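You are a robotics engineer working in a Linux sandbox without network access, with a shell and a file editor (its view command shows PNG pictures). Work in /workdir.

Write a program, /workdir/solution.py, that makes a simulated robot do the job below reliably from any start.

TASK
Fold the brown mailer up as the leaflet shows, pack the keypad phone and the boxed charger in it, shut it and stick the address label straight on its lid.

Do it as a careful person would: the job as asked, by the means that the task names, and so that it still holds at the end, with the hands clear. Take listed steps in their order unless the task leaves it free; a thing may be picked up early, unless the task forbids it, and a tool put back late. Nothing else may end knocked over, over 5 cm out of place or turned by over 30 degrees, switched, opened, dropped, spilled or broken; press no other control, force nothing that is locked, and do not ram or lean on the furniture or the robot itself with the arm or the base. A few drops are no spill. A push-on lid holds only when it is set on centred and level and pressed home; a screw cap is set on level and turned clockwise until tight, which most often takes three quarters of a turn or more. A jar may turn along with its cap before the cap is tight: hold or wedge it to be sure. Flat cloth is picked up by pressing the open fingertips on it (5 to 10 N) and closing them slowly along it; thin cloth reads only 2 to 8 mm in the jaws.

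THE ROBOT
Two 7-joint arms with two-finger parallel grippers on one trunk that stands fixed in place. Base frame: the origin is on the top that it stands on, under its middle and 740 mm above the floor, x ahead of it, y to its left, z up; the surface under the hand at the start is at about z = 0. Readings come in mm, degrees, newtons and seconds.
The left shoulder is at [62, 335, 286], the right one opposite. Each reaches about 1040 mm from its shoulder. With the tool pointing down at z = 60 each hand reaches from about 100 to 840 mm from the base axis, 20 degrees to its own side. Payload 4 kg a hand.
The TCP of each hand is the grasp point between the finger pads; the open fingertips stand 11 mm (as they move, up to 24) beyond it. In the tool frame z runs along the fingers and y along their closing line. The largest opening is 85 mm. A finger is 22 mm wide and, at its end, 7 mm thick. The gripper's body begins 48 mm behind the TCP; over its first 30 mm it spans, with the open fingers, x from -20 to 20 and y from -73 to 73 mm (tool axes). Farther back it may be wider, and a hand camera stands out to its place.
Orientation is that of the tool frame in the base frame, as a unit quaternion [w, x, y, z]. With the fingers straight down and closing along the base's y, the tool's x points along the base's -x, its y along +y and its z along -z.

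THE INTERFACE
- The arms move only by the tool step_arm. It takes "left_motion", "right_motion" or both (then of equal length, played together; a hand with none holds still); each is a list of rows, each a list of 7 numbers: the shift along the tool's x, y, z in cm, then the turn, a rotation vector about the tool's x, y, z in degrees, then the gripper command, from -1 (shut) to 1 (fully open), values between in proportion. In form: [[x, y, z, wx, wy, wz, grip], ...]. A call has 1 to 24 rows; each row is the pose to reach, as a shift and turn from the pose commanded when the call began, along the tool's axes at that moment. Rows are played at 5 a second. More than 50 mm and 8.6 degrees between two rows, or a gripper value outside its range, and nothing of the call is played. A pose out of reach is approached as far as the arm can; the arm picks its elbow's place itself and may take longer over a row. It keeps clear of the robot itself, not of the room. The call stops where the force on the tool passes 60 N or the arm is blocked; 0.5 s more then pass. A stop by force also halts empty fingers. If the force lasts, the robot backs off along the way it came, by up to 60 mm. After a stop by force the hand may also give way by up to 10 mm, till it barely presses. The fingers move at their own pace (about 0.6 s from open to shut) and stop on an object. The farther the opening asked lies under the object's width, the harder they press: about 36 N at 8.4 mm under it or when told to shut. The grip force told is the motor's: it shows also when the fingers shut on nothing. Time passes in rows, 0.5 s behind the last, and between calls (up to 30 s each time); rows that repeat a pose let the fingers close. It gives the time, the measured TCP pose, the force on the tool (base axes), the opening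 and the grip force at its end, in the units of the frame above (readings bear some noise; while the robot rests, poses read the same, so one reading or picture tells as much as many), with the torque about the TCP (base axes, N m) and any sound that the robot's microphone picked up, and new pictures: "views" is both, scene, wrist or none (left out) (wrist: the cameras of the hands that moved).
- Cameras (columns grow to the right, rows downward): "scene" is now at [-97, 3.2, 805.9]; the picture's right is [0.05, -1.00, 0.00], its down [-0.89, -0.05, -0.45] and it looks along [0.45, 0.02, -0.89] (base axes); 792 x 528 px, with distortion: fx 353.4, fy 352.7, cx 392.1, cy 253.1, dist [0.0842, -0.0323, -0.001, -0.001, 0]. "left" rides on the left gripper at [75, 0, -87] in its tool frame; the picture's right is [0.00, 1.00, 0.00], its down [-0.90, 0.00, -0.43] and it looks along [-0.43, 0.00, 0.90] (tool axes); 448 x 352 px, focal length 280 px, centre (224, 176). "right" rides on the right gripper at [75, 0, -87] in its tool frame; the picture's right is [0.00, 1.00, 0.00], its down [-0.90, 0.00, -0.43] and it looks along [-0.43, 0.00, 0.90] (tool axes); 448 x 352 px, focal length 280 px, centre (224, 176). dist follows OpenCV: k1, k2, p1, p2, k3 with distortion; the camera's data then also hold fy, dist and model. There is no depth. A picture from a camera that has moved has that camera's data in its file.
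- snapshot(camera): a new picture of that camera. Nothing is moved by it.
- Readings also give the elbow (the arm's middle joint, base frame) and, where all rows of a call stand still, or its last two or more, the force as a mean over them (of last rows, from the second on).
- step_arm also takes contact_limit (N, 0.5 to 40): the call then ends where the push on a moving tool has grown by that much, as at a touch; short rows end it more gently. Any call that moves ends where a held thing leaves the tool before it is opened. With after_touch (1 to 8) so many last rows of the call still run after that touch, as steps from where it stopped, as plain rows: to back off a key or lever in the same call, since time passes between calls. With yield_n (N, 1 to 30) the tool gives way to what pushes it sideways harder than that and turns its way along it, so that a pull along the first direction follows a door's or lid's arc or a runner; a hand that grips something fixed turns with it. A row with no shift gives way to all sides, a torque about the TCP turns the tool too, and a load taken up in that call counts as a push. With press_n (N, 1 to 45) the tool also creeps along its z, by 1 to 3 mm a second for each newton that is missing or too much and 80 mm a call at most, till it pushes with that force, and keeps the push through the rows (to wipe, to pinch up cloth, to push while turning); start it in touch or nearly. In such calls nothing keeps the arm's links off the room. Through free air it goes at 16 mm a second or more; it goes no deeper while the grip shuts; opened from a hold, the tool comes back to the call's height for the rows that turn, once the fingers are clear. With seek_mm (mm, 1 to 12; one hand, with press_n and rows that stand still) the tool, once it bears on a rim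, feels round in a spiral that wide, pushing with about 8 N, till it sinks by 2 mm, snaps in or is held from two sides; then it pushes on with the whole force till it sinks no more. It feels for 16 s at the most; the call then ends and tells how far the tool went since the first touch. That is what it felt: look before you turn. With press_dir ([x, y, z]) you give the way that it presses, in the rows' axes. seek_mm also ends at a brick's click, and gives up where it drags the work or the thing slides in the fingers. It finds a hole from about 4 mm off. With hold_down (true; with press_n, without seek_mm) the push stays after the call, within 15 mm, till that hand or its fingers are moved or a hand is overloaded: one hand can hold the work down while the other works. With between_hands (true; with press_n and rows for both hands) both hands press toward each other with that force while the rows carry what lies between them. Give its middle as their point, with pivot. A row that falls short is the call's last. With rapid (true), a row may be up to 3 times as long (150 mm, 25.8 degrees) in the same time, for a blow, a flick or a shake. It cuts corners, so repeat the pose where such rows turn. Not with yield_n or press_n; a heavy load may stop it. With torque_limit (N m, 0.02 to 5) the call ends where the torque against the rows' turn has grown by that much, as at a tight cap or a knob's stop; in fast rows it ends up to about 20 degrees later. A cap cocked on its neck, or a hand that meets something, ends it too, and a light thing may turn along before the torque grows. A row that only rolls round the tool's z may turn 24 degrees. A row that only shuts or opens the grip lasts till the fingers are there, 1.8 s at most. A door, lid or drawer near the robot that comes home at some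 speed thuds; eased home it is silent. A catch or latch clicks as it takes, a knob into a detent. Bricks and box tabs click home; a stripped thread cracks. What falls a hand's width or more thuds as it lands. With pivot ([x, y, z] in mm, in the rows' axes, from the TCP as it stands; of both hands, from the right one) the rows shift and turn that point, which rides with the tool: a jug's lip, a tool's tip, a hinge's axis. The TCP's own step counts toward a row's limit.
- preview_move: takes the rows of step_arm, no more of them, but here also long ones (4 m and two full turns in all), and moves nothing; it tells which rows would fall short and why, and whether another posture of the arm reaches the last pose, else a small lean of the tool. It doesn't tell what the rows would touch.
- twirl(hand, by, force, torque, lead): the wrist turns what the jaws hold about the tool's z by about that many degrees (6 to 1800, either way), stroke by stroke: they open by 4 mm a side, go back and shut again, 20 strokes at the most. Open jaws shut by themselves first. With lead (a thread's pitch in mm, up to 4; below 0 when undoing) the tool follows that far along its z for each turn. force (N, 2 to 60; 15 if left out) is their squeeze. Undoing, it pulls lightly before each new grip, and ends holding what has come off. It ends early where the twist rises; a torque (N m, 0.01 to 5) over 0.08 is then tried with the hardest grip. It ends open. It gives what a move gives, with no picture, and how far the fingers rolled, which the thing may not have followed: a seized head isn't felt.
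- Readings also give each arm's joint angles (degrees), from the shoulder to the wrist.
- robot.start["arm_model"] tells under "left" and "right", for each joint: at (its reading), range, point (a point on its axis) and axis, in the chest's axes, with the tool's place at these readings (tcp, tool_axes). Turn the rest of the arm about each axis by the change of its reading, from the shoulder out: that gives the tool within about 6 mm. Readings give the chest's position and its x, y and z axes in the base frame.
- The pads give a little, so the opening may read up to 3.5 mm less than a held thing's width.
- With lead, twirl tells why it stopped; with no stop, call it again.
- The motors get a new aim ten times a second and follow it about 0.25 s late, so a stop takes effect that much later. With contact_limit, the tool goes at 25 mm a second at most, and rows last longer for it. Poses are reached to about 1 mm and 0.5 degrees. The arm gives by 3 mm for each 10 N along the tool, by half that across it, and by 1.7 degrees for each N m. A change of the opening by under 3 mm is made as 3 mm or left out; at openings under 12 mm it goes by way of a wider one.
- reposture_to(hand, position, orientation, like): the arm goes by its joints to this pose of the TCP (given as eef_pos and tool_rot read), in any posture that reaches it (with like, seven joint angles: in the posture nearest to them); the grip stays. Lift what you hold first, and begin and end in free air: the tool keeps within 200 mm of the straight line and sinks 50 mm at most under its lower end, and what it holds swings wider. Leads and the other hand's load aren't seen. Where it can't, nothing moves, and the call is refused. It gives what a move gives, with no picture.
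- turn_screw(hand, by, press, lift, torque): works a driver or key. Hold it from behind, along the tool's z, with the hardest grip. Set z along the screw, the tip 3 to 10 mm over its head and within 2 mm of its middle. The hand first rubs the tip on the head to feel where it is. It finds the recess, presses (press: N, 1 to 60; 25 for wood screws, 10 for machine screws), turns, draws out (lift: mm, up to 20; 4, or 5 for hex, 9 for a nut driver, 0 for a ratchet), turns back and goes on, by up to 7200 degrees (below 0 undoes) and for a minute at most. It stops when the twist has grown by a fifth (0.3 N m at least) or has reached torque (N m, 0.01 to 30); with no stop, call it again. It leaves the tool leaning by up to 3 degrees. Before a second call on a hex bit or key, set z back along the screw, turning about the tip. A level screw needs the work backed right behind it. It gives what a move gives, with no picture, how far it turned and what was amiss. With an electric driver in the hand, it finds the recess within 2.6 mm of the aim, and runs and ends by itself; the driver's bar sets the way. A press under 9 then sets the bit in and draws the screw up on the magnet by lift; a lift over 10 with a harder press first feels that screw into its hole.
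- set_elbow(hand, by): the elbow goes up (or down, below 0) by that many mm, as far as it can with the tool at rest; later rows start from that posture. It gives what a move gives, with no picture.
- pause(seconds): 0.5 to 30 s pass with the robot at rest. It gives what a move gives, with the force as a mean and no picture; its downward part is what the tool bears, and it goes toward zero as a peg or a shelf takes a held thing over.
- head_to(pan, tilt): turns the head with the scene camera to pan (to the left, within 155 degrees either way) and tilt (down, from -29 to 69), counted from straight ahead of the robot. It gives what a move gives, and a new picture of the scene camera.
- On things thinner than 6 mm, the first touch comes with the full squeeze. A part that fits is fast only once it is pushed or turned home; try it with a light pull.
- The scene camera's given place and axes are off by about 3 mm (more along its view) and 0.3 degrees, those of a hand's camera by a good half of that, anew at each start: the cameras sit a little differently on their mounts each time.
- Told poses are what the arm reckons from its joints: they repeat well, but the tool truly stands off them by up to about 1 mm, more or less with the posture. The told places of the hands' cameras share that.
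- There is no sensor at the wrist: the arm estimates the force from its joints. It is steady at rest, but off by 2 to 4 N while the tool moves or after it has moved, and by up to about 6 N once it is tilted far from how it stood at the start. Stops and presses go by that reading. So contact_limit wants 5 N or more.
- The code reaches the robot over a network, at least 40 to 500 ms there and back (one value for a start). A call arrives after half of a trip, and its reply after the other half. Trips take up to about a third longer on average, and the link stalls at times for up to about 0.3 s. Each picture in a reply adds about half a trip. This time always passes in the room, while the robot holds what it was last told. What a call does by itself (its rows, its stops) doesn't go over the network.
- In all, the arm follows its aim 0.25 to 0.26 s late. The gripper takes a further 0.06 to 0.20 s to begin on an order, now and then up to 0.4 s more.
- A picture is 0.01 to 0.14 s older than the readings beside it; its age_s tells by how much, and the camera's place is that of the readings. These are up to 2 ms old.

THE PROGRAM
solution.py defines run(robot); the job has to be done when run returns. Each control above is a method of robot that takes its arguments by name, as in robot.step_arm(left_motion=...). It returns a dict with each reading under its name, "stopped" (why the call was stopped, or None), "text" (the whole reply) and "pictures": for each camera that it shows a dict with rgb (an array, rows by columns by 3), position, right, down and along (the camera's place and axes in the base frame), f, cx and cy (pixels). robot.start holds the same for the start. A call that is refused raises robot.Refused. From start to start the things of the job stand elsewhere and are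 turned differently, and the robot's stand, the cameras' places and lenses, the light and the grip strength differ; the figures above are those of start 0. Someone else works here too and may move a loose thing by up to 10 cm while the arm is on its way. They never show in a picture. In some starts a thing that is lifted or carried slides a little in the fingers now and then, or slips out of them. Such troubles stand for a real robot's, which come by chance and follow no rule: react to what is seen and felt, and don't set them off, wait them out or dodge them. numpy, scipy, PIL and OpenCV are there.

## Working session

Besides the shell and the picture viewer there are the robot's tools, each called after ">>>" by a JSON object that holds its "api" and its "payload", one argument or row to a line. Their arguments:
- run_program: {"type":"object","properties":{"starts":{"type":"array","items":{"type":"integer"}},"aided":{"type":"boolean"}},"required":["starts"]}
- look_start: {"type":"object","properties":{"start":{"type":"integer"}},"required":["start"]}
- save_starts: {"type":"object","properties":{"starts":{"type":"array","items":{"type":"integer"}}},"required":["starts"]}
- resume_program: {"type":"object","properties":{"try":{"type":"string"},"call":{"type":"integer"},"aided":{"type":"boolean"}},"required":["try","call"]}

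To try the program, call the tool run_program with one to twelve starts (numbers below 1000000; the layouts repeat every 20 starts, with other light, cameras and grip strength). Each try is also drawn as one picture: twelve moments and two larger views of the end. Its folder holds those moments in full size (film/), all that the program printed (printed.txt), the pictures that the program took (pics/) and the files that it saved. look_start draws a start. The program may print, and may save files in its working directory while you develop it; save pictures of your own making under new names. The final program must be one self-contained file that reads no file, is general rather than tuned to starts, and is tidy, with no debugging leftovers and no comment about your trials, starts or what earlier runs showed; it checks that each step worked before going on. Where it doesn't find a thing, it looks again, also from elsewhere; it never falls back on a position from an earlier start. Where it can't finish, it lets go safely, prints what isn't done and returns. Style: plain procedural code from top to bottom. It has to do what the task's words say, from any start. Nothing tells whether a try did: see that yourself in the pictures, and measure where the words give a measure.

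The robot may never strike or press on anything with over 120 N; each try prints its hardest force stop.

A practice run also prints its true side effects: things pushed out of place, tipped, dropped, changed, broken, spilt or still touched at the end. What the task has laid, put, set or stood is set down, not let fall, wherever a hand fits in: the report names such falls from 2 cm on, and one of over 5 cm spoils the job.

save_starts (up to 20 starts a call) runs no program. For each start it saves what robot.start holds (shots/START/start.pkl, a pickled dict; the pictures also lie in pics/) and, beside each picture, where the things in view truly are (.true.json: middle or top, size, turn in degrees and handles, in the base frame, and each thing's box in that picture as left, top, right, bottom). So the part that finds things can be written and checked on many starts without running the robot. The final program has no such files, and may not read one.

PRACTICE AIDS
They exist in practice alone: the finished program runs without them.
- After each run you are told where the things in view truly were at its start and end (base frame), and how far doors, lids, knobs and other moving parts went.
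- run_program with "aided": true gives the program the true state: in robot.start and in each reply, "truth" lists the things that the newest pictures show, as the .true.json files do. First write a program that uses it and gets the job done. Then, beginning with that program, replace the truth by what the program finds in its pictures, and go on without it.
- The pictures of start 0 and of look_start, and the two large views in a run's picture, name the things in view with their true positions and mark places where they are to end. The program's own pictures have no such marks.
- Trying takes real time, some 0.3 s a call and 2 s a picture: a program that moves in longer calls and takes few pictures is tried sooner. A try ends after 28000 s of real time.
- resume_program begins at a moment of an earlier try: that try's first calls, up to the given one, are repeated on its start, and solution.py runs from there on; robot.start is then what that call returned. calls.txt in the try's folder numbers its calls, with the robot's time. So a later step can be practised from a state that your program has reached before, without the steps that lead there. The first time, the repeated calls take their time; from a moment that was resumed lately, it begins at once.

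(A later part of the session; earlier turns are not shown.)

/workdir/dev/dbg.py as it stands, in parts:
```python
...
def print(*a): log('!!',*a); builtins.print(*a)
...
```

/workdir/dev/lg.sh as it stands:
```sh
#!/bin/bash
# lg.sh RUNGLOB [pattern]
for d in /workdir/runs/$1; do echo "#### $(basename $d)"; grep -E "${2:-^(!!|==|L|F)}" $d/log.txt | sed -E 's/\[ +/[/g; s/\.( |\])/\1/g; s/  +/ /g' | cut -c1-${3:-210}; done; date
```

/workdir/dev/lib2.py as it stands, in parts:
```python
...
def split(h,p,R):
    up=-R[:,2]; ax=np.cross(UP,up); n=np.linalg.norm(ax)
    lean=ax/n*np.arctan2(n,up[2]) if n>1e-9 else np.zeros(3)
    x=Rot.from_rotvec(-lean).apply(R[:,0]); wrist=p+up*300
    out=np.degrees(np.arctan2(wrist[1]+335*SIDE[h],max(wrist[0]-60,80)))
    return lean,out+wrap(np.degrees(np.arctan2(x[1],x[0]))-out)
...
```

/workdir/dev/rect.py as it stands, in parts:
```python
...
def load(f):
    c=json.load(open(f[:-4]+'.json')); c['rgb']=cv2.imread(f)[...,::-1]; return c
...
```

```bash
cd /workdir; dev/lg.sh '062_start2*' '^!!' 200 | grep -v "click"; for s in 206 217; do echo "## $s"; grep -E "pick|put|set_down|withdraw" runs/062_start$s/log.txt | sed -E 's/\[ +/[/g; s/\.( |\])/\1/g; s/  +/ /g' | cut -c1-140 | grep -v ">" | tail -32; done
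```

```text
#### 062_start200
!! m215 fold_ear ['right hand out of reach, approached as far as the arm can: row 1']
!! m217 fold_ear ['right hand out of reach, approached as far as the arm can: row 1']
!! m223 fold_ear ['right hand out of reach, approached as far as the arm can: row 1']
!! m232 raise_side ['right hand out of reach, approached as far as the arm can: row 1']
!! m243 raise_side ['right hand out of reach, approached as far as the arm can: row 1']
!! m248 nudge_back_wall ['right hand out of reach, approached as far as the arm can: row 1']
!! m552 let_down ['right hand out of reach, approached as far as the arm can: row 1']
!! Done.
#### 062_start201
!! m68 slide ['right hand out of reach, approached as far as the arm can: row 1']
!! m70 release ['right hand out of reach, approached as far as the arm can: row 1']
!! m441 tuck_lid ['stopped in row 1 (right hand): the held thing left the tool; the commanded pose is now the measured one']
!! m446 tuck_lid ['right hand out of reach, approached as far as the arm can: row 1']
!! Done.
#### 062_start202
!! m68 slide ['right hand out of reach, approached as far as the arm can: row 1']
!! m150 hold ['left hand out of reach, approached as far as the arm can: row 1']
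!! Done.
#### 062_start203
!! m98 raise_lid ['left hand out of reach, approached as far as the arm can: row 1']
!! m115 release ['left hand out of reach, approached as far as the arm can: row 1']
!! m131 hold ['left hand out of reach, approached as far as the arm can: row 1']
!! m268 fold_ear ['left hand out of reach, approached as far as the arm can: row 1']
!! m276 fold_ear ['left hand out of reach, approached as far as the arm can: row 1']
!! m285 raise_side ['left hand out of reach, approached as far as the arm can: row 1']
!! m294 raise_side ['left hand out of reach, approached as far as the arm can: row 1']
!! m418 >put ['heard: thud', 'stopped (left hand): the held thing left the tool; the commanded pose is now the measured one']
!! Trying again: stopped (left hand): the held thing left the tool; the commanded pose is now the measured one
!! m476 tuck_lid ['stopped in row 2 (right hand): the held thing left the tool; the commanded pose is now the measured one']
!! m480 tuck_lid ['right hand out of reach, approached as far as the arm can: row 1']
!! Trying again: the lid stands ajar
!! Trying again: the mailer is not where it was
!! Trying again: the mailer is not where it was
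!! Stopped: the mailer is not where it was Not done: laying the label, pressing the label, clearing the hands.
#### 062_start204
!! m117 release ['left hand out of reach, approached as far as the arm can: row 1']
!! m132 hold ['left hand out of reach, approached as far as the arm can: row 1']
!! m137 let_go ['left hand out of reach, approached as far as the arm can: row 1']
!! m142 >pick ['left hand out of reach, approached as far as the arm can: row 1']
!! m220 fold_ear ['right hand out of reach, approached as far as the arm can: row 1']
!! m229 fold_ear ['right hand out of reach, approached as far as the arm can: row 1']
!! m238 raise_side ['right hand out of reach, approached as far as the arm can: row 1']
!! m248 raise_side ['right hand out of reach, approached as far as the arm can: row 1']
!! Trying again: the fingers did not close on the charger
!! m373 pinch ['right hand out of reach, approached as far as the arm can: row 1']
!! m408 raise_side ['right hand out of reach, approached as far as the arm can: row 1']
!! m461 release ['right hand out of reach, approached as far as the arm can: row 1']
!! m463 release ['right hand out of reach, approached as far as the arm can: row 1']
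!! m465 release ['right hand out of reach, approached as far as the arm can: row 1']
!! m467 slide ['right hand out of reach, approached as far as the arm can: row 1']
!! m543 set_down ["stopped in row 9 (left hand): the force on the tool changed by as much as was asked; the commanded pose now lies on the row's line, as far along as th"]
!! Trying again: the charger met something on its way down
!! m548 >put ['heard: thud', 'stopped in row 1 (left hand): the held thing left the tool; the commanded pose is now the measured one']
!! Trying again: stopped in row 1 (left hand): the held thing left the tool; the commanded pose is now the measured one
!! m575 set_down ["stopped in row 10 (left hand): the force on the tool changed by as much as was asked; the commanded pose now lies on the row's line, as far along as t"]
!! Stopped: the charger met something on its way down Not done: packing the charger, shutting the lid, laying the label, pressing the label, clearing the hands.
!! m582 set_down ["stopped in row 4 (left hand): the force on the tool changed by as much as was asked; the commanded pose now lies on the row's line, as far along as th"]
#### 062_start206
!! m62 slide ['right hand out of reach, approached as far as the arm can: row 1']
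!! m64 release ['right hand out of reach, approached as far as the arm can: row 1']
!! m124 >put ['stopped in row 2 (left hand): the held thing left the tool; the commanded pose is now the measured one']
!! Trying again: stopped in row 2 (left hand): the held thing left the tool; the commanded pose is now the measured one
!! m168 set_down ["stopped in row 3 (left hand): the force on the tool changed by as much as was asked; the commanded pose now lies on the row's line, as far along as th"]
!! Trying again: the charger met something on its way down
!! m199 set_down ["stopped in row 3 (left hand): the force on the tool changed by as much as was asked; the commanded pose now lies on the row's line, as far along as th"]
!! Stopped: the charger met something on its way down Not done: folding the back wall, folding one side, folding the other side, placing the mailer, packing the phone, packing the charger, shutting th
#### 062_start207
!! m76 scoop ['left hand out of reach, approached as far as the arm can: row 1']
!! m133 release ['left hand out of reach, approached as far as the arm can: row 1']
!! m440 set_down ["stopped in row 10 (left hand): the force on the tool changed by as much as was asked; the commanded pose now lies on the row's line, as far along as t"]
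!! m458 tuck_lid ['stopped in row 1 (right hand): the held thing left the tool; the commanded pose is now the measured one']
!! Done.
#### 062_start209
!! m37 scoop ['right hand out of reach, approached as far as the arm can: row 1']
!! m144 set_down ["stopped in row 4 (left hand): the force on the tool changed by as much as was asked; the commanded pose now lies on the row's line, as far along as th"]
!! m209 pinch ['left hand out of reach, approached as far as the arm can: row 1']
!! m327 pinch ['right hand out of reach, approached as far as the arm can: row 1']
!! m329 fold_side ['right hand out of reach, approached as far as the arm can: row 1']
!! m362 raise_side ['right hand out of reach, approached as far as the arm can: row 1']
!! m423 release ['right hand out of reach, approached as far as the arm can: row 1']
!! m425 release ['right hand out of reach, approached as far as the arm can: row 1']
!! m427 release ['right hand out of reach, approached as far as the arm can: row 1']
!! m429 slide ['right hand out of reach, approached as far as the arm can: row 1']
!! m480 pick ['left hand out of reach, approached as far as the arm can: row 1']
!! m482 pick ['left hand out of reach, approached as far as the arm can: row 1']
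!! m484 >put ['left hand out of reach, approached as far as the arm can: row 1']
!! m528 tuck_lid ['stopped in row 1 (right hand): the held thing left the tool; the commanded pose is now the measured one']
!! Done.
#### 062_start210
!! m123 hold ['left hand out of reach, approached as far as the arm can: row 1']
!! m128 let_go ['left hand out of reach, approached as far as the arm can: row 1']
!! m135 >slide ['left hand out of reach, approached as far as the arm can: row 1']
!! m294 fold_ear ['left hand out of reach, approached as far as the arm can: row 1']
!! m311 raise_side ['left hand out of reach, approached as far as the arm can: row 1']
!! m314 raise_side ['left hand out of reach, approached as far as the arm can: row 1']
!! Done.
#### 062_start212
!! m37 scoop ['right hand out of reach, approached as far as the arm can: row 1']
!! m49 pick ["stopped in row 5 (left hand): the force on the tool changed by as much as was asked; the commanded pose now lies on the row's line, as far along as th"]
!! Trying again: stopped in row 5 (left hand): the force on the tool changed by as much as was asked; the commanded pose now lies on the row's line, as far along as the tool got
!! m74 slide ['left hand out of reach, approached as far as the arm can: row 1']
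!! m76 release ['left hand out of reach, approached as far as the arm can: row 1']
!! m92 hold ['left hand out of reach, approached as far as the arm can: row 1']
!! m94 hold ['left hand out of reach, approached as far as the arm can: row 1']
!! m103 let_go ['left hand out of reach, approached as far as the arm can: row 1']
!! m108 >raise_lid ['left hand out of reach, approached as far as the arm can: row 1']
!! m144 release ['right hand out of reach, approached as far as the arm can: row 1']
!! m159 hold ['left hand out of reach, approached as far as the arm can: row 1']
!! m365 fold_ear ['left hand out of reach, approached as far as the arm can: row 1']
!! m434 fold_wing ['left hand out of reach, approached as far as the arm can: row 1']
!! m488 pick ['left hand out of reach, approached as far as the arm can: row 1']
!! m490 pick ['left hand out of reach, approached as far as the arm can: row 1']
!! m492 >put ['left hand out of reach, approached as far as the arm can: row 1']
!! Done.
#### 062_start216
!! m118 release ['right hand out of reach, approached as far as the arm can: row 1']
!! m133 hold ['left hand out of reach, approached as far as the arm can: row 1']
!! m138 let_go ['left hand out of reach, approached as far as the arm can: row 1']
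!! m146 >slide ['left hand out of reach, approached as far as the arm can: row 1']
!! m293 fold_ear ['left hand out of reach, approached as far as the arm can: row 1']
!! m301 fold_ear ['left hand out of reach, approached as far as the arm can: row 1']
!! Trying again: it found no way there; nothing moved
!! Trying again: it found no way there; nothing moved
!! Stopped: it found no way there; nothing moved Not done: packing the charger, shutting the lid, laying the label, pressing the label, clearing the hands.
#### 062_start217
!! m81 set_down ["stopped in row 3 (left hand): the force on the tool changed by as much as was asked; the commanded pose now lies on the row's line, as far along as th"]
!! Trying again: the charger met something on its way down
!! m130 set_down ["stopped in row 3 (left hand): the force on the tool changed by as much as was asked; the commanded pose now lies on the row's line, as far along as th"]
!! Trying again: the charger met something on its way down
!! m138 set_down ["stopped in row 4 (left hand): the force on the tool changed by as much as was asked; the commanded pose now lies on the row's line, as far along as th"]
!! m175 set_down ["stopped in row 3 (left hand): the force on the tool changed by as much as was asked; the commanded pose now lies on the row's line, as far along as th"]
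!! Stopped: the charger met something on its way down Not done: raising the other end, raising the lid, folding the back wall, folding one side, folding the other side, placing the mailer, packing the
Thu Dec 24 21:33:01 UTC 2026
## 206
F138 pick phone [277 80 164] 0.40 70:7 err[-1.9 -1.4 -0.2]
m139 pick t299 L[-170 388 46] F[-1 2 0] w64.1 e37
m140 pick t302 L[-183 392 8] F[-1 2 0] w64.1 e40
m141 pick t303 L[-183 392 7] F[-1 2 -1] w47.2 e41
m142 pick t304 L[-182 392 39] F[0 1 -0] w47.2 e39
m153 set_down t319 L[-53 665 9] F[-2 2 5] w46.8 e6
m154 set_down t320 L[-52 665 12] F[-1 2 1] w61.2 e6
m155 put t322 L[-52 665 83] F[-2 1 0] w61.2 e6
F159 pick charger [378 62 330] 0.50 59:0 err[0.8 -0.6 -0.5]
m160 pick t333 L[-53 367 50] F[-0 1 1] w85.1 e7
m161 pick t336 L[-53 367 10] F[-1 1 1] w85.1 e6
m162 pick t337 L[-53 367 9] F[-0 1 -1] w73.3 e6
m163 pick t339 L[-53 367 40] F[-1 1 -2] w73.3 e5
m168 set_down t351 L[37 686 23] F[-1 0 1] w73.3 e9
!! m168 set_down ["stopped in row 3 (left hand): the force on the tool changed by as much as was asked; the commanded pose now lies on the r
m173 set_down t363 L[-53 367 8] F[-1 2 -0] w73.3 e5
m174 set_down t364 L[-53 367 13] F[-0 2 0] w85.1 e5
m175 put t366 L[-53 368 90] F[-1 0 -0] w85.1 e4
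m176 withdraw t367 L[-53 367 90] F[-1 0 -0] w85.1 e4
m177 withdraw t369 L[-53 368 164] F[-1 1 1] w85.1 e3
F190 pick charger [379 62 329] 0.50 58:0 err[0.9 -1.1 0.4]
m191 pick t404 L[-52 368 50] F[-1 0 1] w85.1 e5
m192 pick t406 L[-51 367 10] F[-0 1 1] w85.1 e5
m193 pick t408 L[-51 368 10] F[0 0 -0] w72.7 e5
m194 pick t409 L[-51 367 41] F[-1 0 -1] w72.7 e4
m199 set_down t421 L[38 686 25] F[-1 1 1] w72.7 e7
!! m199 set_down ["stopped in row 3 (left hand): the force on the tool changed by as much as was asked; the commanded pose now lies on the r
m204 set_down t434 L[-51 367 10] F[-0 2 2] w73.3 e4
m205 set_down t435 L[-51 367 13] F[1 1 -0] w85.1 e4
m206 put t437 L[-51 368 90] F[-1 0 -1] w85.1 e2
m207 withdraw t438 L[-51 368 89] F[-1 1 -0] w85.1 e2
m208 withdraw t439 L[-52 368 165] F[-0 0 -1] w85.1 e3
## 217
m81 set_down t154 L[-497 -260 25] F[0 -2 2] w73.2 e2
!! m81 set_down ["stopped in row 3 (left hand): the force on the tool changed by as much as was asked; the commanded pose now lies on the ro
m90 set_down t166 L[-61 -323 10] F[3 -0 3] w73.2 e11
m91 set_down t167 L[-61 -321 13] F[4 1 1] w85.3 e11
m92 put t169 L[-61 -320 90] F[1 1 1] w85.3 e3
m93 withdraw t170 L[-61 -320 90] F[1 1 1] w85.3 e3
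m94 withdraw t172 L[-58 -295 161] F[-1 0 -1] w85.3 e2
F116 pick charger [119 -6 62] 0.50 56:0 err[0.7 0.9 0.5]
m117 pick t207 L[-58 -310 48] F[1 2 1] w85.3 e3
m118 pick t210 L[-60 -324 10] F[2 1 -0] w85.3 e8
m119 pick t211 L[-60 -323 9] F[1 0 -1] w73.2 e7
m120 pick t212 L[-60 -323 40] F[2 0 -0] w73.2 e5
m130 set_down t224 L[-496 -263 28] F[0 1 1] w73.2 e15
!! m130 set_down ["stopped in row 3 (left hand): the force on the tool changed by as much as was asked; the commanded pose now lies on the r
m138 set_down t235 L[-60 -323 13] F[-1 -2 1] w73.2 e19
!! m138 set_down ["stopped in row 4 (left hand): the force on the tool changed by as much as was asked; the commanded pose now lies on the r
m139 set_down t236 L[-60 -321 17] F[-1 -2 0] w85.3 e18
m140 put t238 L[-60 -322 90] F[3 0 -1] w85.3 e14
m141 withdraw t239 L[-60 -322 89] F[3 -0 -1] w85.3 e14
m142 withdraw t240 L[-58 -296 161] F[0 0 -0] w85.3 e11
F161 pick charger [121 -7 63] 0.50 56:0 err[0.9 0.5 -0.3]
m162 pick t272 L[-59 -307 47] F[0 1 -1] w84.8 e14
m163 pick t275 L[-61 -321 10] F[1 1 -0] w84.8 e19
m164 pick t276 L[-61 -321 10] F[1 0 -2] w73.2 e18
m165 pick t277 L[-60 -321 40] F[0 0 -1] w73.2 e16
m175 set_down t288 L[-496 -264 24] F[1 0 -0] w73.2 e11
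!! m175 set_down ["stopped in row 3 (left hand): the force on the tool changed by as much as was asked; the commanded pose now lies on the r
m183 set_down t300 L[-60 -321 9] F[2 1 -0] w73.2 e18
m184 set_down t301 L[-60 -319 13] F[2 1 0] w85.3 e17
m185 put t303 L[-61 -319 90] F[2 -1 -2] w85.3 e13
m186 withdraw t304 L[-61 -319 90] F[2 -0 -2] w85.3 e13
m187 withdraw t305 L[-58 -294 161] F[0 -0 1] w85.3 e10
```

```bash
cd /workdir; f() { sed -E 's/\[ +/[/g; s/\.( |\])/\1/g; s/  +/ /g' | cut -c1-${1:-200}; }; echo 203; sed -n '/STEP 9/,$p' runs/062_start203/log.txt | grep -v -E "^m[0-9]+ >(rest|recover)" | f | tail -75
```

```text
203
m473 shut t955 L[98 -6 65] F[8 6 25] w0.0 e18
m474 tuck_lid t960 R[-26 -10 123] F[1 0 1] w66.0 e10
m475 tuck_lid t961 R[-26 -12 115] F[3 3 3] w65.6 e49
m476 tuck_lid t963 R[-26 -10 113] F[-0 1 0] w56.4 e60
!! m476 tuck_lid ['stopped in row 2 (right hand): the held thing left the tool; the commanded pose is now the measured one']
m477 tuck_lid t964 L[97 -7 65] F[7 5 27] w0.0 e18 R[-25 -10 113] F[-2 0 3] w56.8 e61
m478 tuck_lid t966 R[-25 -7 111] F[1 -1 0] w56.8 e72
m479 tuck_lid t968 R[-25 -14 97] F[-1 -2 10] w51.1 e100
m480 tuck_lid t970 R^[-25 -14 97] F[-2 -1 9] w51.1 e29
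!! m480 tuck_lid ['right hand out of reach, approached as far as the arm can: row 1']
m481 tuck_lid t972 R[-25 -20 83] F[2 -2 6] w50.4 e33
m482 tuck_lid t973 R[-25 -23 74] F[1 1 13] w48.8 e38
m483 tuck_lid t975 R[-25 -26 70] F[1 2 1] w60.8 e32
m484 tuck_lid t976 R[-25 -34 75] F[1 -2 -1] w64.3 e20
m485 tuck_lid t978 R[-24 -38 75] F[1 -1 -1] w55.2 e2
m486 tuck_lid t979 R[-25 -45 67] F[2 2 2] w40.8 e1
m487 tuck_lid t980 R[-25 -44 66] F[-1 7 17] w42.4 e4
m488 tuck_lid t982 R[-25 -42 125] F[0 1 -1] w0.0 e21
m489 shut t984 R[-24 -42 99] F[2 -0 2] w0.0 e21
m490 shut t987 R[-25 -43 62] F[-3 5 26] w0.0 e22
m491 shut t998
m492 shut t1000 R[-25 -42 130] F[2 -1 -1] w0.0 e17
m493 shut t1002 L[150 -5 105] F[-1 1 0] w0.0 e3
L496 shut [379 -81 90] err[-1.1 -2.7 0.2] V1.00 223:6/133:4/117:3 A0.93 FW89 TF90/96 BW92 RBE90 LBE90 LFE90 LOW83/90 LWT83/89 LIW98/90 LLW100/95 RFE90 ROW90 RWT82/86 RIW98/93 RLW95 L85
!! Trying again: the lid stands ajar
L504 recover [379 -80 90] err[-1.2 -2 0.2] 73:0/206:2/132:1 A0.91 FW88 TF92/96 BW92 RBE90 LBE90 LFE90 LOW88 LWT83/89 LIW98/90 LLW100/95 RFE90 ROW92 RWT82/86 RIW98/93 RLW95 L85
m505 >shut t1019 L[241 3 188] F[0 1 1] w0.0 e14
m506 >shut t1020 L[176 -1 146] F[0 3 1] w0.0 e38
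m507 >shut t1022 L[112 -5 105] F[1 2 -1] w0.0 e99
m508 >shut t1024 L~[112 -5 106] F[-0 2 -2] w0.0 e5
m509 >shut t1027 R~[-26 82 211] F[-0 -2 1] w0.0 e6
m510 >shut t1029 L[112 -5 86] F[-0 2 1] w0.0 e9 R[-25 86 223] F[-0 -2 1] w85.2 e5
L513 shut [379 -81 90] err[-1 -2.7 0.2] 171:19/208:0/48:2 A0.92 FW85/89 TF92/96 BW91 RBE90 LBE90 LFE90 LOW91 LWT83/89 LIW98/90 LLW100/95 RFE90 ROW91 RWT82/86 RIW98/93 RLW95 L83
m514 shut t1033 L[98 -6 65] F[10 7 26] w0.0 e18
m515 shut t1035 R[-26 -42 100] F[1 -0 1] w0.0 e57
m516 shut t1038 R[-26 -42 62] F[-2 5 29] w0.0 e58
m517 shut t1049
m518 shut t1051 R[-26 -42 131] F[3 -3 -2] w0.0 e56
m519 shut t1053 L[150 -4 106] F[-0 3 -0] w0.0 e3
L522 shut [381 -80 91] err[-0.5 -2.8 -0.2] V0.66 229:0/121:9/118:1 A0.93 FW89 TF88 BW92 RBE90 LBE90 LFE90 LOW87 LWT83/89 LIW98/90 LLW100 RFE89 ROW91 RWT82/86 RIW98/93 RLW95 L88
== STEP 11 laying the label after call 522
m523 >peel_label t1059 R~[-296 133 232] F[3 -3 -2] w0.0 e6
F524 look_at_label label [255 -374 299] 0.42 83:0 err[0 -0.9 -0.5]
m525 >peel_label t1063 R~[-346 159 107] F[4 -1 1] w0.0 e5
m526 >peel_label t1064 R[-348 160 107] F[3 -1 1] w55.5 e5
m527 peel_label t1068 R[-335 135 88] F[-1 6 6] w13.6 e11
m528 peel_label t1069 R[-334 133 86] F[1 -1 0] w0.4 e11
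m529 peel_label t1070 R[-334 133 87] F[2 -4 -6] w0.4 e12
m530 peel_label t1071 R[-333 133 90] F[2 -4 -0] w0.4 e13
m531 peel_label t1072 R[-333 134 93] F[2 -4 -2] w0.4 e13
m532 peel_label t1073 R[-332 134 95] F[2 -5 -3] w0.4 e13
m533 peel_label t1075 R[-332 135 100] F[1 -0 -3] w0.4 e14
m534 peel_label t1076 R[-334 134 184] F[2 -1 -1] w0.4 e7
m535 lay_label t1078 L[150 -5 166] F[0 2 -1] w0.0 e22
m536 >lay_label t1079 L[217 7 181] F[1 1 1] w0.0 e23
m537 >lay_label t1080 L[285 20 197] F[-0 2 0] w0.0 e13
m538 >lay_label t1082 L[353 32 214] F[-0 2 0] w0.0 e1
m539 >lay_label t1083 L[421 44 231] F[0 1 0] w0.0 e14
m540 >lay_label t1089 R~[43 20 166] F[1 -0 -1] w0.4 e11
m541 >lay_label t1090 R[43 20 164] F[1 -1 -2] w0.4 e11
L544 lay_label [381 -80 91] err[-0.5 -2.8 -0.2] 0:0/3:0/11:0 FW89 TF88 BW92 RBE90 LBE90 LFE90 LOW87 LWT83/89 LIW98/90 LLW100 RFE89 ROW91 RWT82/86 RIW98/93 RLW95 L88
!! Trying again: the mailer is not where it was
L547 recover [381 -80 91] err[-0.5 -2.8 -0.2] 0:0/3:0/11:0 FW89 TF88 BW92 RBE90 LBE90 LFE90 LOW87 LWT83/89 LIW98/90 LLW100 RFE89 ROW91 RWT82/86 RIW98/93 RLW95 L88
L547 search_mailer [388 -86 259] 0:0/0:2/13:0 FW89 TF88 BW92 RBE90 LBE90 LFE90 LOW87 LWT83 LIW98 LLW100 RFE89 ROW91 RWT82 RIW98 RLW95 L88
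!! Trying again: the mailer is not where it was
L550 recover [388 -86 259] err[7 -9 168.2] 0:0/0:0/10:3 FW89 TF88 BW92 RBE90 LBE90 LFE90 LOW87 LWT83/89 LIW98/90 LLW100 RFE89 ROW91 RWT82/86 RIW98/93 RLW95 L88
L550 search_mailer [388 -86 259] 0:0/0:1/14:0 FW89 TF88 BW92 RBE90 LBE90 LFE90 LOW87 LWT83 LIW98 LLW100 RFE89 ROW91 RWT82 RIW98 RLW95 L88
!! Stopped: the mailer is not where it was Not done: laying the label, pressing the label, clearing the hands.
m551 >give_up t1104 R[-42 -37 165] F[-1 0 -3] w0.4 e12
m552 >give_up t1109 R~[322 -38 176] F[-2 2 1] w0.4 e5
m553 let_down t1110 R[322 -39 155] F[-2 0 2] w0.4 e4
m554 let_down t1114 R[347 -70 87] F[-3 2 4] w0.4 e1
m555 let_down t1118 R[335 -53 85] F[-5 3 16] w24.4 e23
m556 let_down t1120 R[348 -69 89] F[-7 3 13] w72.8 e25
m557 let_down t1122 R[350 -71 135] F[-1 0 -2] w70.8 e23
```

```bash
cd /workdir; cat tmp/lk.py; python tmp/lk.py 3 1 062_start203/542,543,544,494,495,496
```

```text
import gzip,pickle,cv2,numpy as np,sys,glob
# lk.py cols scale run/lookN ...
cols,sc=int(sys.argv[1]),float(sys.argv[2]); ims=[]
for f in sys.argv[3:]:
    run,ns=f.split('/')
    for n in ns.split(','):
        d=sorted(glob.glob(f'/workdir/runs/*{run}'))[-1]
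        r=pickle.load(gzip.open(f'{d}/look{int(n):03d}.pkl'))
        im=np.ascontiguousarray(list(r['pictures'].values())[0]['rgb'][...,::-1])
        im=cv2.convertScaleAbs(im,alpha=min(2.2,200/max(1,np.percentile(im,95))))
        im=cv2.resize(im,(int(448*sc),int(352*sc)),interpolation=cv2.INTER_CUBIC if sc>1 else cv2.INTER_AREA); cv2.putText(im,f"{run}/{n} {r['who']}",(4,14),0,.45,(0,255,255)); ims.append(im)
while len(ims)%cols: ims.append(ims[0]*0)
cv2.imwrite('/workdir/tmp/a.png',np.vstack([np.hstack(ims[i:i+cols]) for i in range(0,len(ims),cols)]))
```

View /workdir/tmp/a.png

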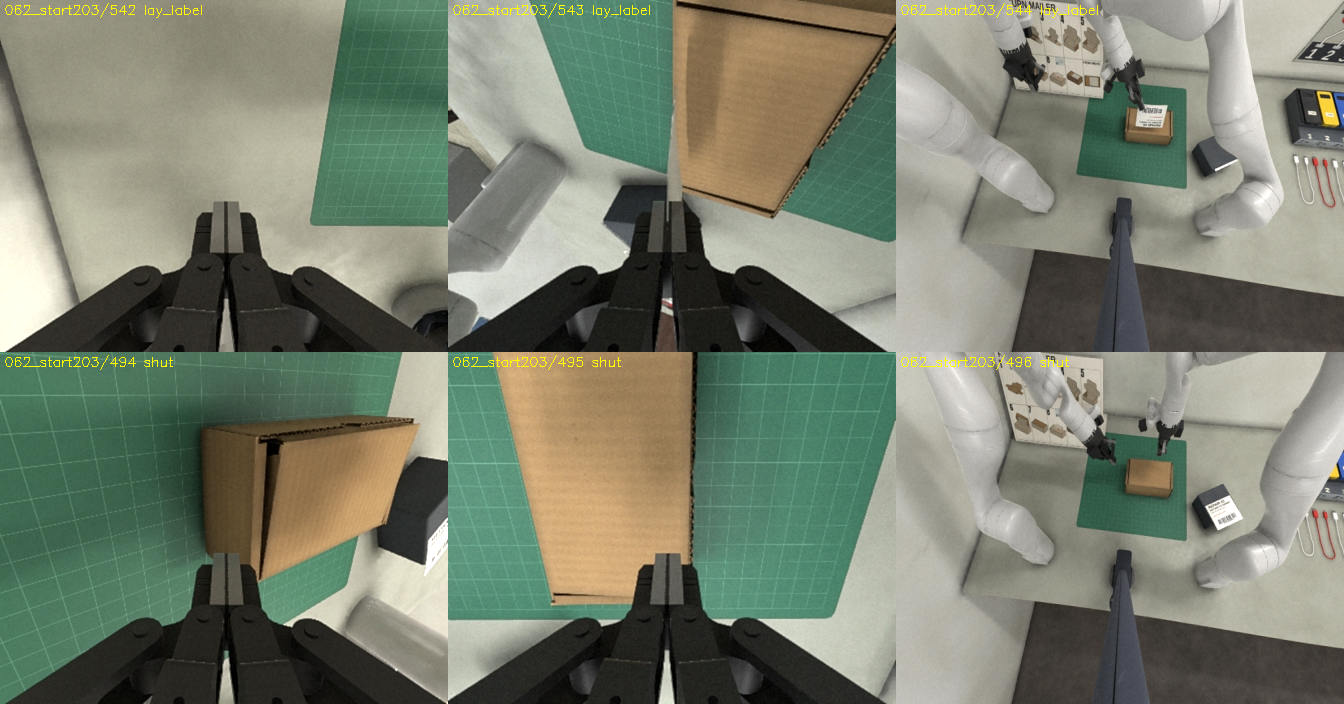

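```bash
cd /workdir; f() { sed -E 's/\[ +/[/g; s/\.( |\])/\1/g; s/  +/ /g' | cut -c1-${1:-200}; }; grep -E "^(L[0-9]+ (shut|seen|lay_label)|F[0-9]+ seen)" runs/062_*/log.txt | sed -E 's/runs.062_start//; s/.log.txt//; s/(RBE|LBE|LFE|RFE|LOW|ROW|LWT|RWT|LIW|RIW|LLW|RLW)[0-9\/]+ ?//g' | f 150 | grep -v "^203"; echo 204; grep -B9 -A3 "did not close" runs/062_start204/log.txt | f 140;  sed -n '/STEP 8/,$p' runs/062_start204/log.txt | grep -E "^(F|!!|==|m[0-9]+ (pick|set_down|pack|put|>put))" | f 130 | head -60
```

```text
200:L488 shut [363 43 89] err[-0.1 -0.6 0.1] 156:2/129:4/43:0 A0.95 TF84 FW91 BW89 L-23
200:L510 shut [366 49 91] err[1.2 0.6 -0 ] V0.97 228:0/127:5/113:0 A0.94 TF88 FW90 BW92 L88
200:L548 lay_label [367 49 91] 85:0/0:0/49:0 A0.95 TF88 FW90 BW92 L88
200:L559 seen [365 48 91] 291:4/97:3 A0.90 TF88 FW89 BW92 L87/91
200:F559 seen stuck label [367 56 91] 0.44 94:0 err[0 -0.7 -0.1]
200:L572 seen [366 49 91] 295:2/97:0 A0.89 TF88 FW90 BW92 L88/91
200:F572 seen stuck label [368 57 91] 0.44 95:1 err[1.1 -1.6 -0.3]
201:L436 shut [352 20 79] err[1.2 0.1 0.1] 152:1/137:4/65:0 A0.96 FW90 TF87/83 BW91 L-29/-24
201:L460 shut [355 18 80] err[1.5 -0.1 0.1] V0.96 238:0/131:3/121:0 A0.94 FW90 TF88 BW92 L88
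201:L483 lay_label [357 18 80] 30:0/1:0/73:0 A0.95 FW90 TF88 BW90 L88
201:L492 seen [355 17 80] 287:5/99:5 A0.87 FW89 TF89 BW92 L87/90
201:F492 seen stuck label [360 28 80] 0.44 93:0 err[1.2 -1.2 -0.1]
201:L505 seen [355 17 80] 294:3/109:2 A0.86 FW89 TF89 BW92 L87/91
201:F505 seen stuck label [361 28 80] 0.44 95:1 err[1.7 -0.9 -0.1]
202:L481 shut [349 16 80] err[-0.7 0.6 0.2] 155:2/137:3/56:0 A0.95 TF86 FW90 BW92 L-29/-25
202:L503 shut [352 14 81] err[-0 0.3 -0.1] V1.00 234:1/128:4/124:0 A0.94 TF88 FW89 BW93 L88
202:L525 lay_label [353 16 81] 45:2/0:0/48:0 A0.93 TF88 FW89 BW93 L88
202:L534 seen [354 15 81] 290:4/115:0 A0.91 TF89 FW89 BW93 L88/91
202:F534 seen stuck label [358 23 81] 0.44 95:0 err[1.7 -0.1 -0.4]
202:L547 seen [354 15 81] 292:3/115:0 A0.90 TF89 FW89 BW93 L87/91
202:F547 seen stuck label [358 23 81] 0.44 94:0 err[0.7 0.1 -0.3]
207:L453 shut [439 85 79] err[-0.3 1.9 -0.1] 171:0/127:13/65:1 A0.95 FW89 TF84 BW89 L-23
207:L476 shut [441 84 80] err[0.1 2.5 0.5] V0.95 228:2/112:19/115:1 A0.91 FW88 TF89 BW94 L87/91
207:L500 lay_label [441 84 79] err[0.3 2.3 0.4] 0:2/0:0/65:1 A0.93 FW88 TF89 BW94 L87/91
207:L512 seen [444 83 79] err[-0.4 2.4 0.2] 132:7/97:4 A0.87 FW89 TF89 BW92 L87/91
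207:F512 seen stuck label [445 88 79] 0.41 89:0 err[0.3 2.1 0.2]
207:L525 seen [444 83 79] err[0.1 2.3 0.2] 140:5/97:3 A0.91 FW89 TF89 BW92 L87
207:F525 seen stuck label [446 88 79] 0.41 90:0 err[0.5 2.2 0.1]
209:L523 shut [390 1 89] err[-1 1 0.2] 167:1/130:4/46:0 A0.95 FW89 TF82 BW89 L-23
209:L546 shut [392 0 90] err[-0.7 1.2 -0.4] V1.00 234:1/120:4/84:0 A0.93 FW88 TF88 BW93 L88
209:L570 lay_label [393 -0 90] 49:0/0:1/54:0 A0.91 FW88 TF88 BW93 L88
209:L579 seen [393 -0 90] 285:7/98:1 A0.90 FW89 TF89 BW92 L88/91
209:F579 seen stuck label [394 8 90] 0.44 93:0 err[1.7 -1.1 0.3]
209:L592 seen [393 -0 90] 287:6/100:0 A0.91 FW89 TF89 BW93 L87/91
209:F592 seen stuck label [394 8 90] 0.44 93:1 err[0.8 -1.2 0.3]
210:L457 shut [406 1 90] err[0.3 0.5 -0.2] 172:0/129:3/62:0 A0.95 TF84 FW90 BW89 L-23
210:L479 shut [408 -0 90] err[0.1 1.5 0.2] V1.00 225:12/135:4/117:1 A0.94 TF90/96 FW89 BW93 L85
210:L505 lay_label [408 -1 90] err[0.1 1 0.3] 77:0/0:0/59:0 A0.94 TF91/96 FW89 BW93 L85
210:L515 seen [409 -0 90] err[1.4 0.6 0.3] 286:6/106:1 A0.88 TF89 FW89 BW92 L87/91
210:F515 seen stuck label [409 8 90] 0.44 93:0 err[1.9 -0.2 0.2]
210:L528 seen [409 -0 90] err[1.5 0.7 0.3] 289:7/109:0 A0.89 TF89 FW89 BW92 L87/91
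210:F528 seen stuck label [409 8 90] 0.44 93:0 err[2.5 -0.3 0.1]
212:L528 shut [346 4 80] err[-2.4 -1.5 0.2] 156:6/131:4/41:2 A0.95 TF86 FW90 BW93/89 L-29/-24
212:L550 shut [349 8 82] err[-1.9 -1.5 0 ] V0.98 228:2/130:4/98:1 A0.93 TF90/95 FW89 BW93 L86
212:L574 lay_label [350 8 82] err[-0.6 -1.3 0.4] 58:0/0:0/65:0 A0.91 TF90/95 FW89 BW92 L86
212:L583 seen [351 8 82] 290:6/99:1 A0.90 TF90 FW89 BW92 L86/91
212:F583 seen stuck label [353 16 82] 0.44 93:1 err[0.5 -1.2 -0 ]
212:L596 seen [351 9 82] 289:5/98:0 A0.91 TF90 FW89 BW93 L86/91
212:F596 seen stuck label [353 16 82] 0.44 93:1 err[0 -1.7 0 ]
204
m297 >pick t572 R~[-648 84 235] F[-1 -2 0] w56.0 e8
m298 >pick t574 R[-648 84 231] F[-0 -2 0] w0.0 e7
m299 >pick t575 L[32 -80 203] F[-1 1 -1] w38.0 e0
m300 >pick t586 L~[-496 140 202] F[2 -0 -1] w38.0 e14
m301 >pick t587 L[-497 140 111] F[-0 -1 2] w85.2 e14
F302 pick charger [249 -200 240] 0.50 60:0 err[1 -0.8 -0.4]
m303 pick t589 L[-496 141 49] F[-0 0 1] w85.2 e18
m304 pick t591 L[-496 141 10] F[2 -1 0] w85.2 e15
m305 pick t592 L[-496 141 8] F[2 -0 -2] w67.2 e15
!! Trying again: the fingers did not close on the charger
m306 withdraw t594 L[-495 141 12] F[2 -0 -1] w81.2 e15
m307 withdraw t595 L[-496 140 88] F[1 -1 -1] w81.2 e18
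m308 >rest t596 L[-496 141 213] F[-0 0 0] w81.2 e15
== STEP 8 packing the phone after call 482
F488 pick phone [429 522 89] 0.41 81:0 err[-0.5 1.3 0.5]
m489 pick t933 L[461 -20 48] F[1 1 0] w64.0 e26
m490 pick t935 L[461 -19 9] F[1 1 1] w64.0 e24
m491 pick t936 L[461 -19 8] F[1 1 0] w47.2 e24
m492 pick t938 L[461 -19 39] F[2 1 0] w47.2 e27
m499 pack_phone t947 L[-28 0 61] F[-0 0 1] w47.2 e2
m500 set_down t949 L[-28 0 22] F[1 -0 0] w47.2 e8
m501 set_down t950 L[-28 0 23] F[1 -0 1] w52.4 e8
m502 pack_phone t953 L[-28 -37 99] F[2 -1 0] w52.4 e1
F506 look_inside packed phone [411 30 90] 0.38 57:0 err[1.5 0.9 -0.8]
m507 pack_phone t964 L[1 -37 9] F[1 0 1] w0.0 e13
m508 pack_phone t966 L[1 -4 8] F[-0 -1 1] w0.0 e15
m509 pack_phone t968 L[1 -38 110] F[1 0 -0] w0.0 e15
F510 look_inside packed phone [380 26 94] 0.31 38:0 err[2.4 1.1 0.3]
== STEP 9 packing the charger after call 510
F515 pick charger [165 -220 240] 0.50 61:0 err[0.7 -0 0.1]
m516 pick t984 L[-256 232 48] F[1 -0 2] w84.8 e15
m517 pick t987 L[-250 244 10] F[0 1 -0] w84.8 e17
m518 pick t989 L[-251 245 10] F[1 1 0] w72.8 e17
m519 pick t990 L[-250 244 40] F[-0 0 -1] w72.8 e14
m520 >put t991 L[-250 244 238] F[1 1 -2] w72.8 e12
m521 >put t1001 L~[150 181 237] F[0 -1 0] w72.8 e3
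m522 >put t1007 L~[471 43 238] F[0 -1 1] w72.8 e3
m523 >put t1008 L[470 43 34] F[1 -0 1] w72.8 e2
m524 set_down t1010 L[471 42 9] F[-1 1 0] w72.8 e5
m525 set_down t1011 L[470 41 13] F[-1 1 1] w85.2 e5
m526 put t1012 L[470 41 91] F[1 1 1] w85.2 e2
F530 pick charger [372 500 240] 0.50 58:0 err[0.6 1.2 0 ]
m531 pick t1027 L[471 41 50] F[-0 1 1] w85.2 e6
m532 pick t1030 L[471 41 11] F[-0 1 1] w85.2 e7
m533 pick t1031 L[470 41 10] F[1 2 2] w73.2 e7
m534 pick t1032 L[470 41 40] F[-1 1 -0] w73.2 e7
m542 pack_charger t1043 L[-1 -21 85] F[1 0 1] w72.8 e4
m543 set_down t1046 L[-0 -21 30] F[1 -0 2] w72.8 e5
!! m543 set_down ["stopped in row 9 (left hand): the force on the tool changed by as much as was asked; the commanded pose now lie
!! Trying again: the charger met something on its way down
m544 >put t1047 L[0 -21 237] F[1 0 -1] w72.8 e4
m545 >put t1048 L[135 -6 237] F[-1 -1 1] w72.8 e4
m546 >put t1050 L[269 9 237] F[0 0 -0] w72.8 e1
m547 >put t1051 L[404 24 237] F[1 -1 2] w73.2 e6
m548 >put t1052 L[434 27 235] F[0 0 1] w66.0 e9
!! m548 >put ['heard: thud', 'stopped in row 1 (left hand): the held thing left the tool; the commanded pose is now the measured o
!! Trying again: stopped in row 1 (left hand): the held thing left the tool; the commanded pose is now the measured one
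F558 seek charger [378 433 245] 0.97 53:0 err[0.6 0 -0.5]
F563 pick charger [378 434 245] 0.50 58:0 err[1.1 1.4 -0.5]
m564 pick t1072 L[405 22 50] F[2 -2 1] w85.2 e27
m565 pick t1075 L[405 23 10] F[1 -0 1] w85.2 e20
m566 pick t1076 L[405 22 9] F[1 -1 0] w72.8 e21
m567 pick t1078 L[406 22 39] F[1 -1 -0] w72.8 e25
m574 pack_charger t1087 L[0 -21 83] F[0 0 1] w73.2 e35
m575 set_down t1090 L[1 -22 26] F[-0 -0 1] w72.8 e34
!! m575 set_down ["stopped in row 10 (left hand): the force on the tool changed by as much as was asked; the commanded pose now li
!! Stopped: the charger met something on its way down Not done: packing the charger, shutting the lid, laying the label, pressing 
m576 >put t1092 L[1 -21 238] F[0 -1 -1] w73.2 e26
m577 >put t1093 L[136 -7 238] F[1 -0 1] w73.2 e17
m578 >put t1094 L[271 9 237] F[1 1 1] w73.2 e11
m579 >put t1096 L[405 23 237] F[-1 1 -1] w73.2 e18
m580 >put t1097 L[404 23 34] F[1 0 0] w72.8 e51
m581 >put t1099 L~[404 22 34] F[-0 -1 1] w72.8 e4
```

```bash
cd /workdir; cat > tmp/moved.py <<'E'
import gzip,pickle,glob,sys,numpy as np
for d in sorted(glob.glob('/workdir/runs/'+sys.argv[1])):
    last={}; out=[]
    for f in sorted(glob.glob(d+'/look*.pkl')):
        r=pickle.load(gzip.open(f)); n=int(f[-7:-4])
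        for e in r.get('truth') or []:
            if e['name'].startswith('brown mailer') or e['name'] in('address label',) or 'centre' not in e: continue
            p=np.array([*e['centre'][:2],e.get('yaw',0)],float)
            if e['name'] in last:
                q,m=last[e['name']]; dd=p-q; dd[2]=(dd[2]+180)%360-180
                if e['name'] in('keypad phone','boxed charger'):
                    if 2.5<np.abs(dd).max() and np.hypot(*dd[:2])<105 and 0: out.append(f"{e['name']} {m}-{n} {dd.round().tolist()}")
                elif np.abs(dd).max()>1.5: out.append(f"{e['name']} {m}-{n}({r['who']}) {dd.round().tolist()}")
            last[e['name']]=(p,n)
    print(d[-12:],'; '.join(out))
E
python tmp/moved.py '062_*'; grep -B6 -A6 "m49 pick \[" runs/062_start212/log.txt | cut -c1-150;  grep -E "^F" runs/062_start212/log.txt | head -8| cut -c1-150
```

```text
062_start200 
062_start201 
062_start202 leaflet 45-162(pick) [8.0, 6.0, 1.0]
062_start203 label feeder 120-383(pick) [2.0, 8.0, 6.0]
062_start204 
062_start206 
062_start207 
062_start209 leaflet 163-451(pick) [2.0, 0.0, 1.0]
062_start210 
062_start212 
062_start216 
062_start217 
m44 >pick t100 L[-63 146 106] F[ 1 2 -3] w0.0 e11
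m45 >pick t108 L~[-149 -141 103] F[ 1 2 -1] w0.0 e14
m46 >pick t109 L[-149 -141 108] F[1 1 0] w64.1 e14
F47 pick phone [362. 196. 0.] 0.49 80:0 err[0.1 0.2 0.4]
m48 pick t110 L[-169 -140 47] F[2 1 0] w64.1 e12
m49 pick t113 L[-169 -140 15] F[-0 0 2] w64.1 e11
!! m49 pick ["stopped in row 5 (left hand): the force on the tool changed by as much as was asked; the commanded pose now lies on the row's line, as f
!! Trying again: stopped in row 5 (left hand): the force on the tool changed by as much as was asked; the commanded pose now lies on the row's line, a
m50 withdraw t114 L[-168 -141 18] F[-0 2 1] w78.1 e11
m51 withdraw t115 L[-169 -141 95] F[ 2 1 -3] w78.1 e15
m52 >rest t116 L[-168 -140 113] F[ 0 1 -1] w78.1 e16
m53 >rest t126 L~[-150 -171 241] F[-0 1 -2] w78.1 e5
m54 >rest t127 R[-79 258 167] F[ 1 -0 0] w0.0 e3
F12 seek label [ 434. -404. 261.] 0.46 66:0 err[-1.2 0.1 0.3]
F15 seek phone [363. 195. 1.] 0.80 70:1 err[ 0.5 -1.5 0.5]
F18 seek charger [270. 280. 188.] 0.97 41:0 err[-0. -1.9 -0.2]
F47 pick phone [362. 196. 0.] 0.49 80:0 err[0.1 0.2 0.4]
F62 seek phone [440. 214. 0.] 0.70 67:0 err[ 0.6 -1.6 0.4]
F173 pick phone [439. 214. -0.] 0.46 80:0 err[-0.1 -1.6 -0.1]
F190 pick charger [270. 282. 188.] 0.50 53:0 err[-0.4 -0.2 -0.1]
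F459 pick phone [430. 439. 0.] 0.43 80:0 err[-0.6 -0.9 -0.6]
```

```bash
cd /workdir; cat > tmp/leaf.py <<'E'
import gzip,pickle,glob,sys,numpy as np,cv2
d=sorted(glob.glob('/workdir/runs/'+sys.argv[1]))[-1]; P=np.array([float(x) for x in sys.argv[2].split(',')]); ref=None
for f in sorted(glob.glob(d+'/look*.pkl')):
    r=pickle.load(gzip.open(f)); n=int(f[-7:-4])
    if 'scene' not in r['pictures']: continue
    p=r['pictures']['scene']; g=cv2.cvtColor(p['rgb'],cv2.COLOR_RGB2GRAY).astype(np.float32)
    l=(P-p['position'])@np.array([p['right'],p['down'],p['along']]).T; x,y=(np.array([p['cx'],p['cy']])+p['f']*l[:2]/l[2]).astype(int)
    if ref is None: ref=g; continue
    o=[]
    for dx in (-45,-15,15,45):
      for dy in (-15,15):
        X,Y=x+dx,y+dy
        if Y<22 or X<22: continue
        m=cv2.matchTemplate(g[Y-21:Y+22,X-21:X+22],ref[Y-13:Y+14,X-13:X+14],cv2.TM_CCOEFF_NORMED); _,v,_,loc=cv2.minMaxLoc(m)
        if v>.85 and ref[Y-13:Y+14,X-13:X+14].std()>12: o.append((loc[0]-8,loc[1]-8))
    print(n,r['who'],o)
E
python tmp/leaf.py 062_start202 613,396,100 | head -22; python tmp/leaf.py 062_start203 285,-363,75 | sed -n 8,30p
```

```text
9 survey [(0, 0)]
12 seek [(0, 0)]
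15 seek [(0, 0)]
18 seek [(0, 0)]
26 raise_end []
39 raise_end [(0, 0)]
62 slide [(0, 0), (0, 0), (0, 0), (0, 0)]
74 slide [(0, 0), (0, 0)]
84 raise_end [(0, 0)]
96 raise_end [(0, 0)]
107 raise_lid [(0, 0), (0, 0)]
121 raise_lid [(0, 0), (0, 0)]
129 slide [(0, 0), (0, 0)]
139 slide [(0, 0)]
149 fold_back_wall [(0, 0), (0, 0), (0, 0)]
158 fold_back_wall [(-1, -2), (-1, -3)]
195 slide [(-1, -2), (-1, -3)]
203 slide [(-1, -1), (-1, -2)]
212 fold_side [(-2, -2)]
218 fold_side []
228 fold_ear []
243 fold_ear []
56 slide [(0, 0), (0, 0), (0, 0), (0, 0), (0, 0), (0, 0), (0, 0)]
64 raise_end [(0, 0), (0, 0), (0, 0), (0, 0), (0, 0), (0, 0), (0, 0)]
76 raise_end [(0, 0), (0, 0), (0, 0), (0, 0), (0, 0), (0, 0), (0, 0)]
87 raise_lid [(0, 0), (0, 0), (0, 0), (0, 0), (0, 0), (0, 0), (0, 0)]
102 raise_lid [(0, 0), (0, 0), (0, 0), (0, 0), (0, 0), (0, 0), (0, 0)]
109 slide [(0, 1), (0, 0), (0, 0), (0, 0), (0, 0), (0, 0), (0, 0)]
120 slide [(0, 0), (0, 0), (0, 0), (0, 0), (0, 0), (0, 0), (0, 0)]
130 fold_back_wall [(0, 0), (0, 0), (0, 0), (0, 0), (0, 0), (0, 0), (0, 0)]
139 fold_back_wall [(0, 0), (0, 0), (0, 0), (0, 0), (0, 0), (0, 0), (0, 0)]
145 slide [(0, 0), (0, 0), (0, 0), (0, 0), (0, 0), (0, 0), (0, 0)]
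153 slide [(0, 0), (0, 0), (0, 0), (0, 0), (0, 0)]
160 fold_side [(0, 0), (0, 0), (0, 0), (0, 0), (0, 0)]
166 fold_side [(0, 0), (0, 0), (0, 0), (0, 0), (0, 0)]
174 fold_ear [(0, 0), (0, 0), (0, 0), (0, 0), (0, 0)]
187 fold_ear [(0, 5), (-2, 0), (-4, -2), (-2, -2), (-3, -3)]
202 raise_side [(0, 6), (-2, 0), (-4, -2), (-2, -2), (-3, -4)]
223 lock_side [(0, 5), (-2, 0), (-4, -2), (-2, -2), (-3, -3)]
236 fold_wing [(0, 6), (8, -5), (-2, 0), (-4, -2), (-2, -2), (-3, -4)]
248 fold_side [(0, 6), (8, -5), (-2, 0), (-4, -2), (-2, -2), (-3, -4)]
254 fold_side [(0, 6), (8, -5), (-2, 0), (-4, -2), (-2, -2), (-3, -3)]
264 fold_ear [(0, 6), (8, -5), (-2, 0), (-4, -2), (-2, -2), (-3, -3)]
281 fold_ear [(0, 6), (8, -5), (-2, 0), (-4, -2), (-2, -2), (-3, -3)]
299 raise_side [(0, 7), (8, -5), (-2, 0), (-4, -2), (-2, -2), (-3, -3)]
```

```bash
cd /workdir; f() { sed -E 's/\[ +/[/g; s/\.( |\])/\1/g; s/  +/ /g' | cut -c1-${1:-200}; }; sed -n '/^L149/,/^L158/p' runs/062_start202/log.txt | f 120;  sed -n '/^L174/,/^L187/p' runs/062_start203/log.txt | f 120; python tmp/lk.py 3 1.0 062_start202/149,158,147 062_start203/174,187,173
```

```text
L149 fold_back_wall [457 89 111] err[1.4 1.1 0.5] 82:29/6:75/55:1 A0.87 TF81 FW80 BW28
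m150 hold t363 L^[186 15 21] F[-1 -1 1] w0.0 e28
!! m150 hold ['left hand out of reach, approached as far as the arm can: row 1']
m151 hold t365 L[185 15 3] F[5 3 34] w0.0 e37
m152 fold_back_wall t370 R[-26 14 41] F[-5 9 34] w0.0 e29
m153 fold_back_wall t381
m154 fold_back_wall t386 R[-25 130 215] F[1 0 2] w0.0 e22
m155 let_go t387 L[183 15 20] F[-1 -0 2] w0.0 e34
L158 fold_back_wall [461 90 111] err[0.7 0.2 0.3] V0.94 96:35/166:14/78:1 A0.94 TF81/73 FW80 BW90 RBE-15 LBE-16
L174 fold_ear [442 -241 99] err[1 -0.8 -0.4] V0.03 43:0/66:2/85:13 A0.96 FW91 TF81 BW89/82 RBE-23 LBE-23 LFE90/94
m175 fold_ear t383 R[-188 -5 73] F[2 -3 1] w0.0 e40
m176 fold_ear t384 R~[-188 -5 72] F[3 -1 0] w0.0 e10
m177 fold_ear t386 R[-178 5 47] F[1 -1 0] w0.0 e26
m178 fold_ear t387 R[-174 8 36] F[1 -0 3] w0.0 e29
m179 fold_ear t391 R[-67 34 22] F[-3 -1 -2] w0.0 e48
m180 fold_ear t396
m181 fold_ear t398 R[-173 8 36] F[3 -3 -2] w0.0 e30
m182 fold_ear t399 R[-183 1 59] F[2 -1 -2] w0.0 e24
m183 fold_ear t400 R[-194 -9 85] F[2 -1 0] w0.0 e1
m184 fold_ear t401 R[-200 -12 100] F[-1 -1 -2] w0.0 e17
L187 fold_ear [441 -241 98] err[0.4 -1.8 -0.8] V0.66 41:0/74:4/85:14 A0.96 FW91 TF81 BW87/82 RBE-23 LBE90 LFE90/94
```

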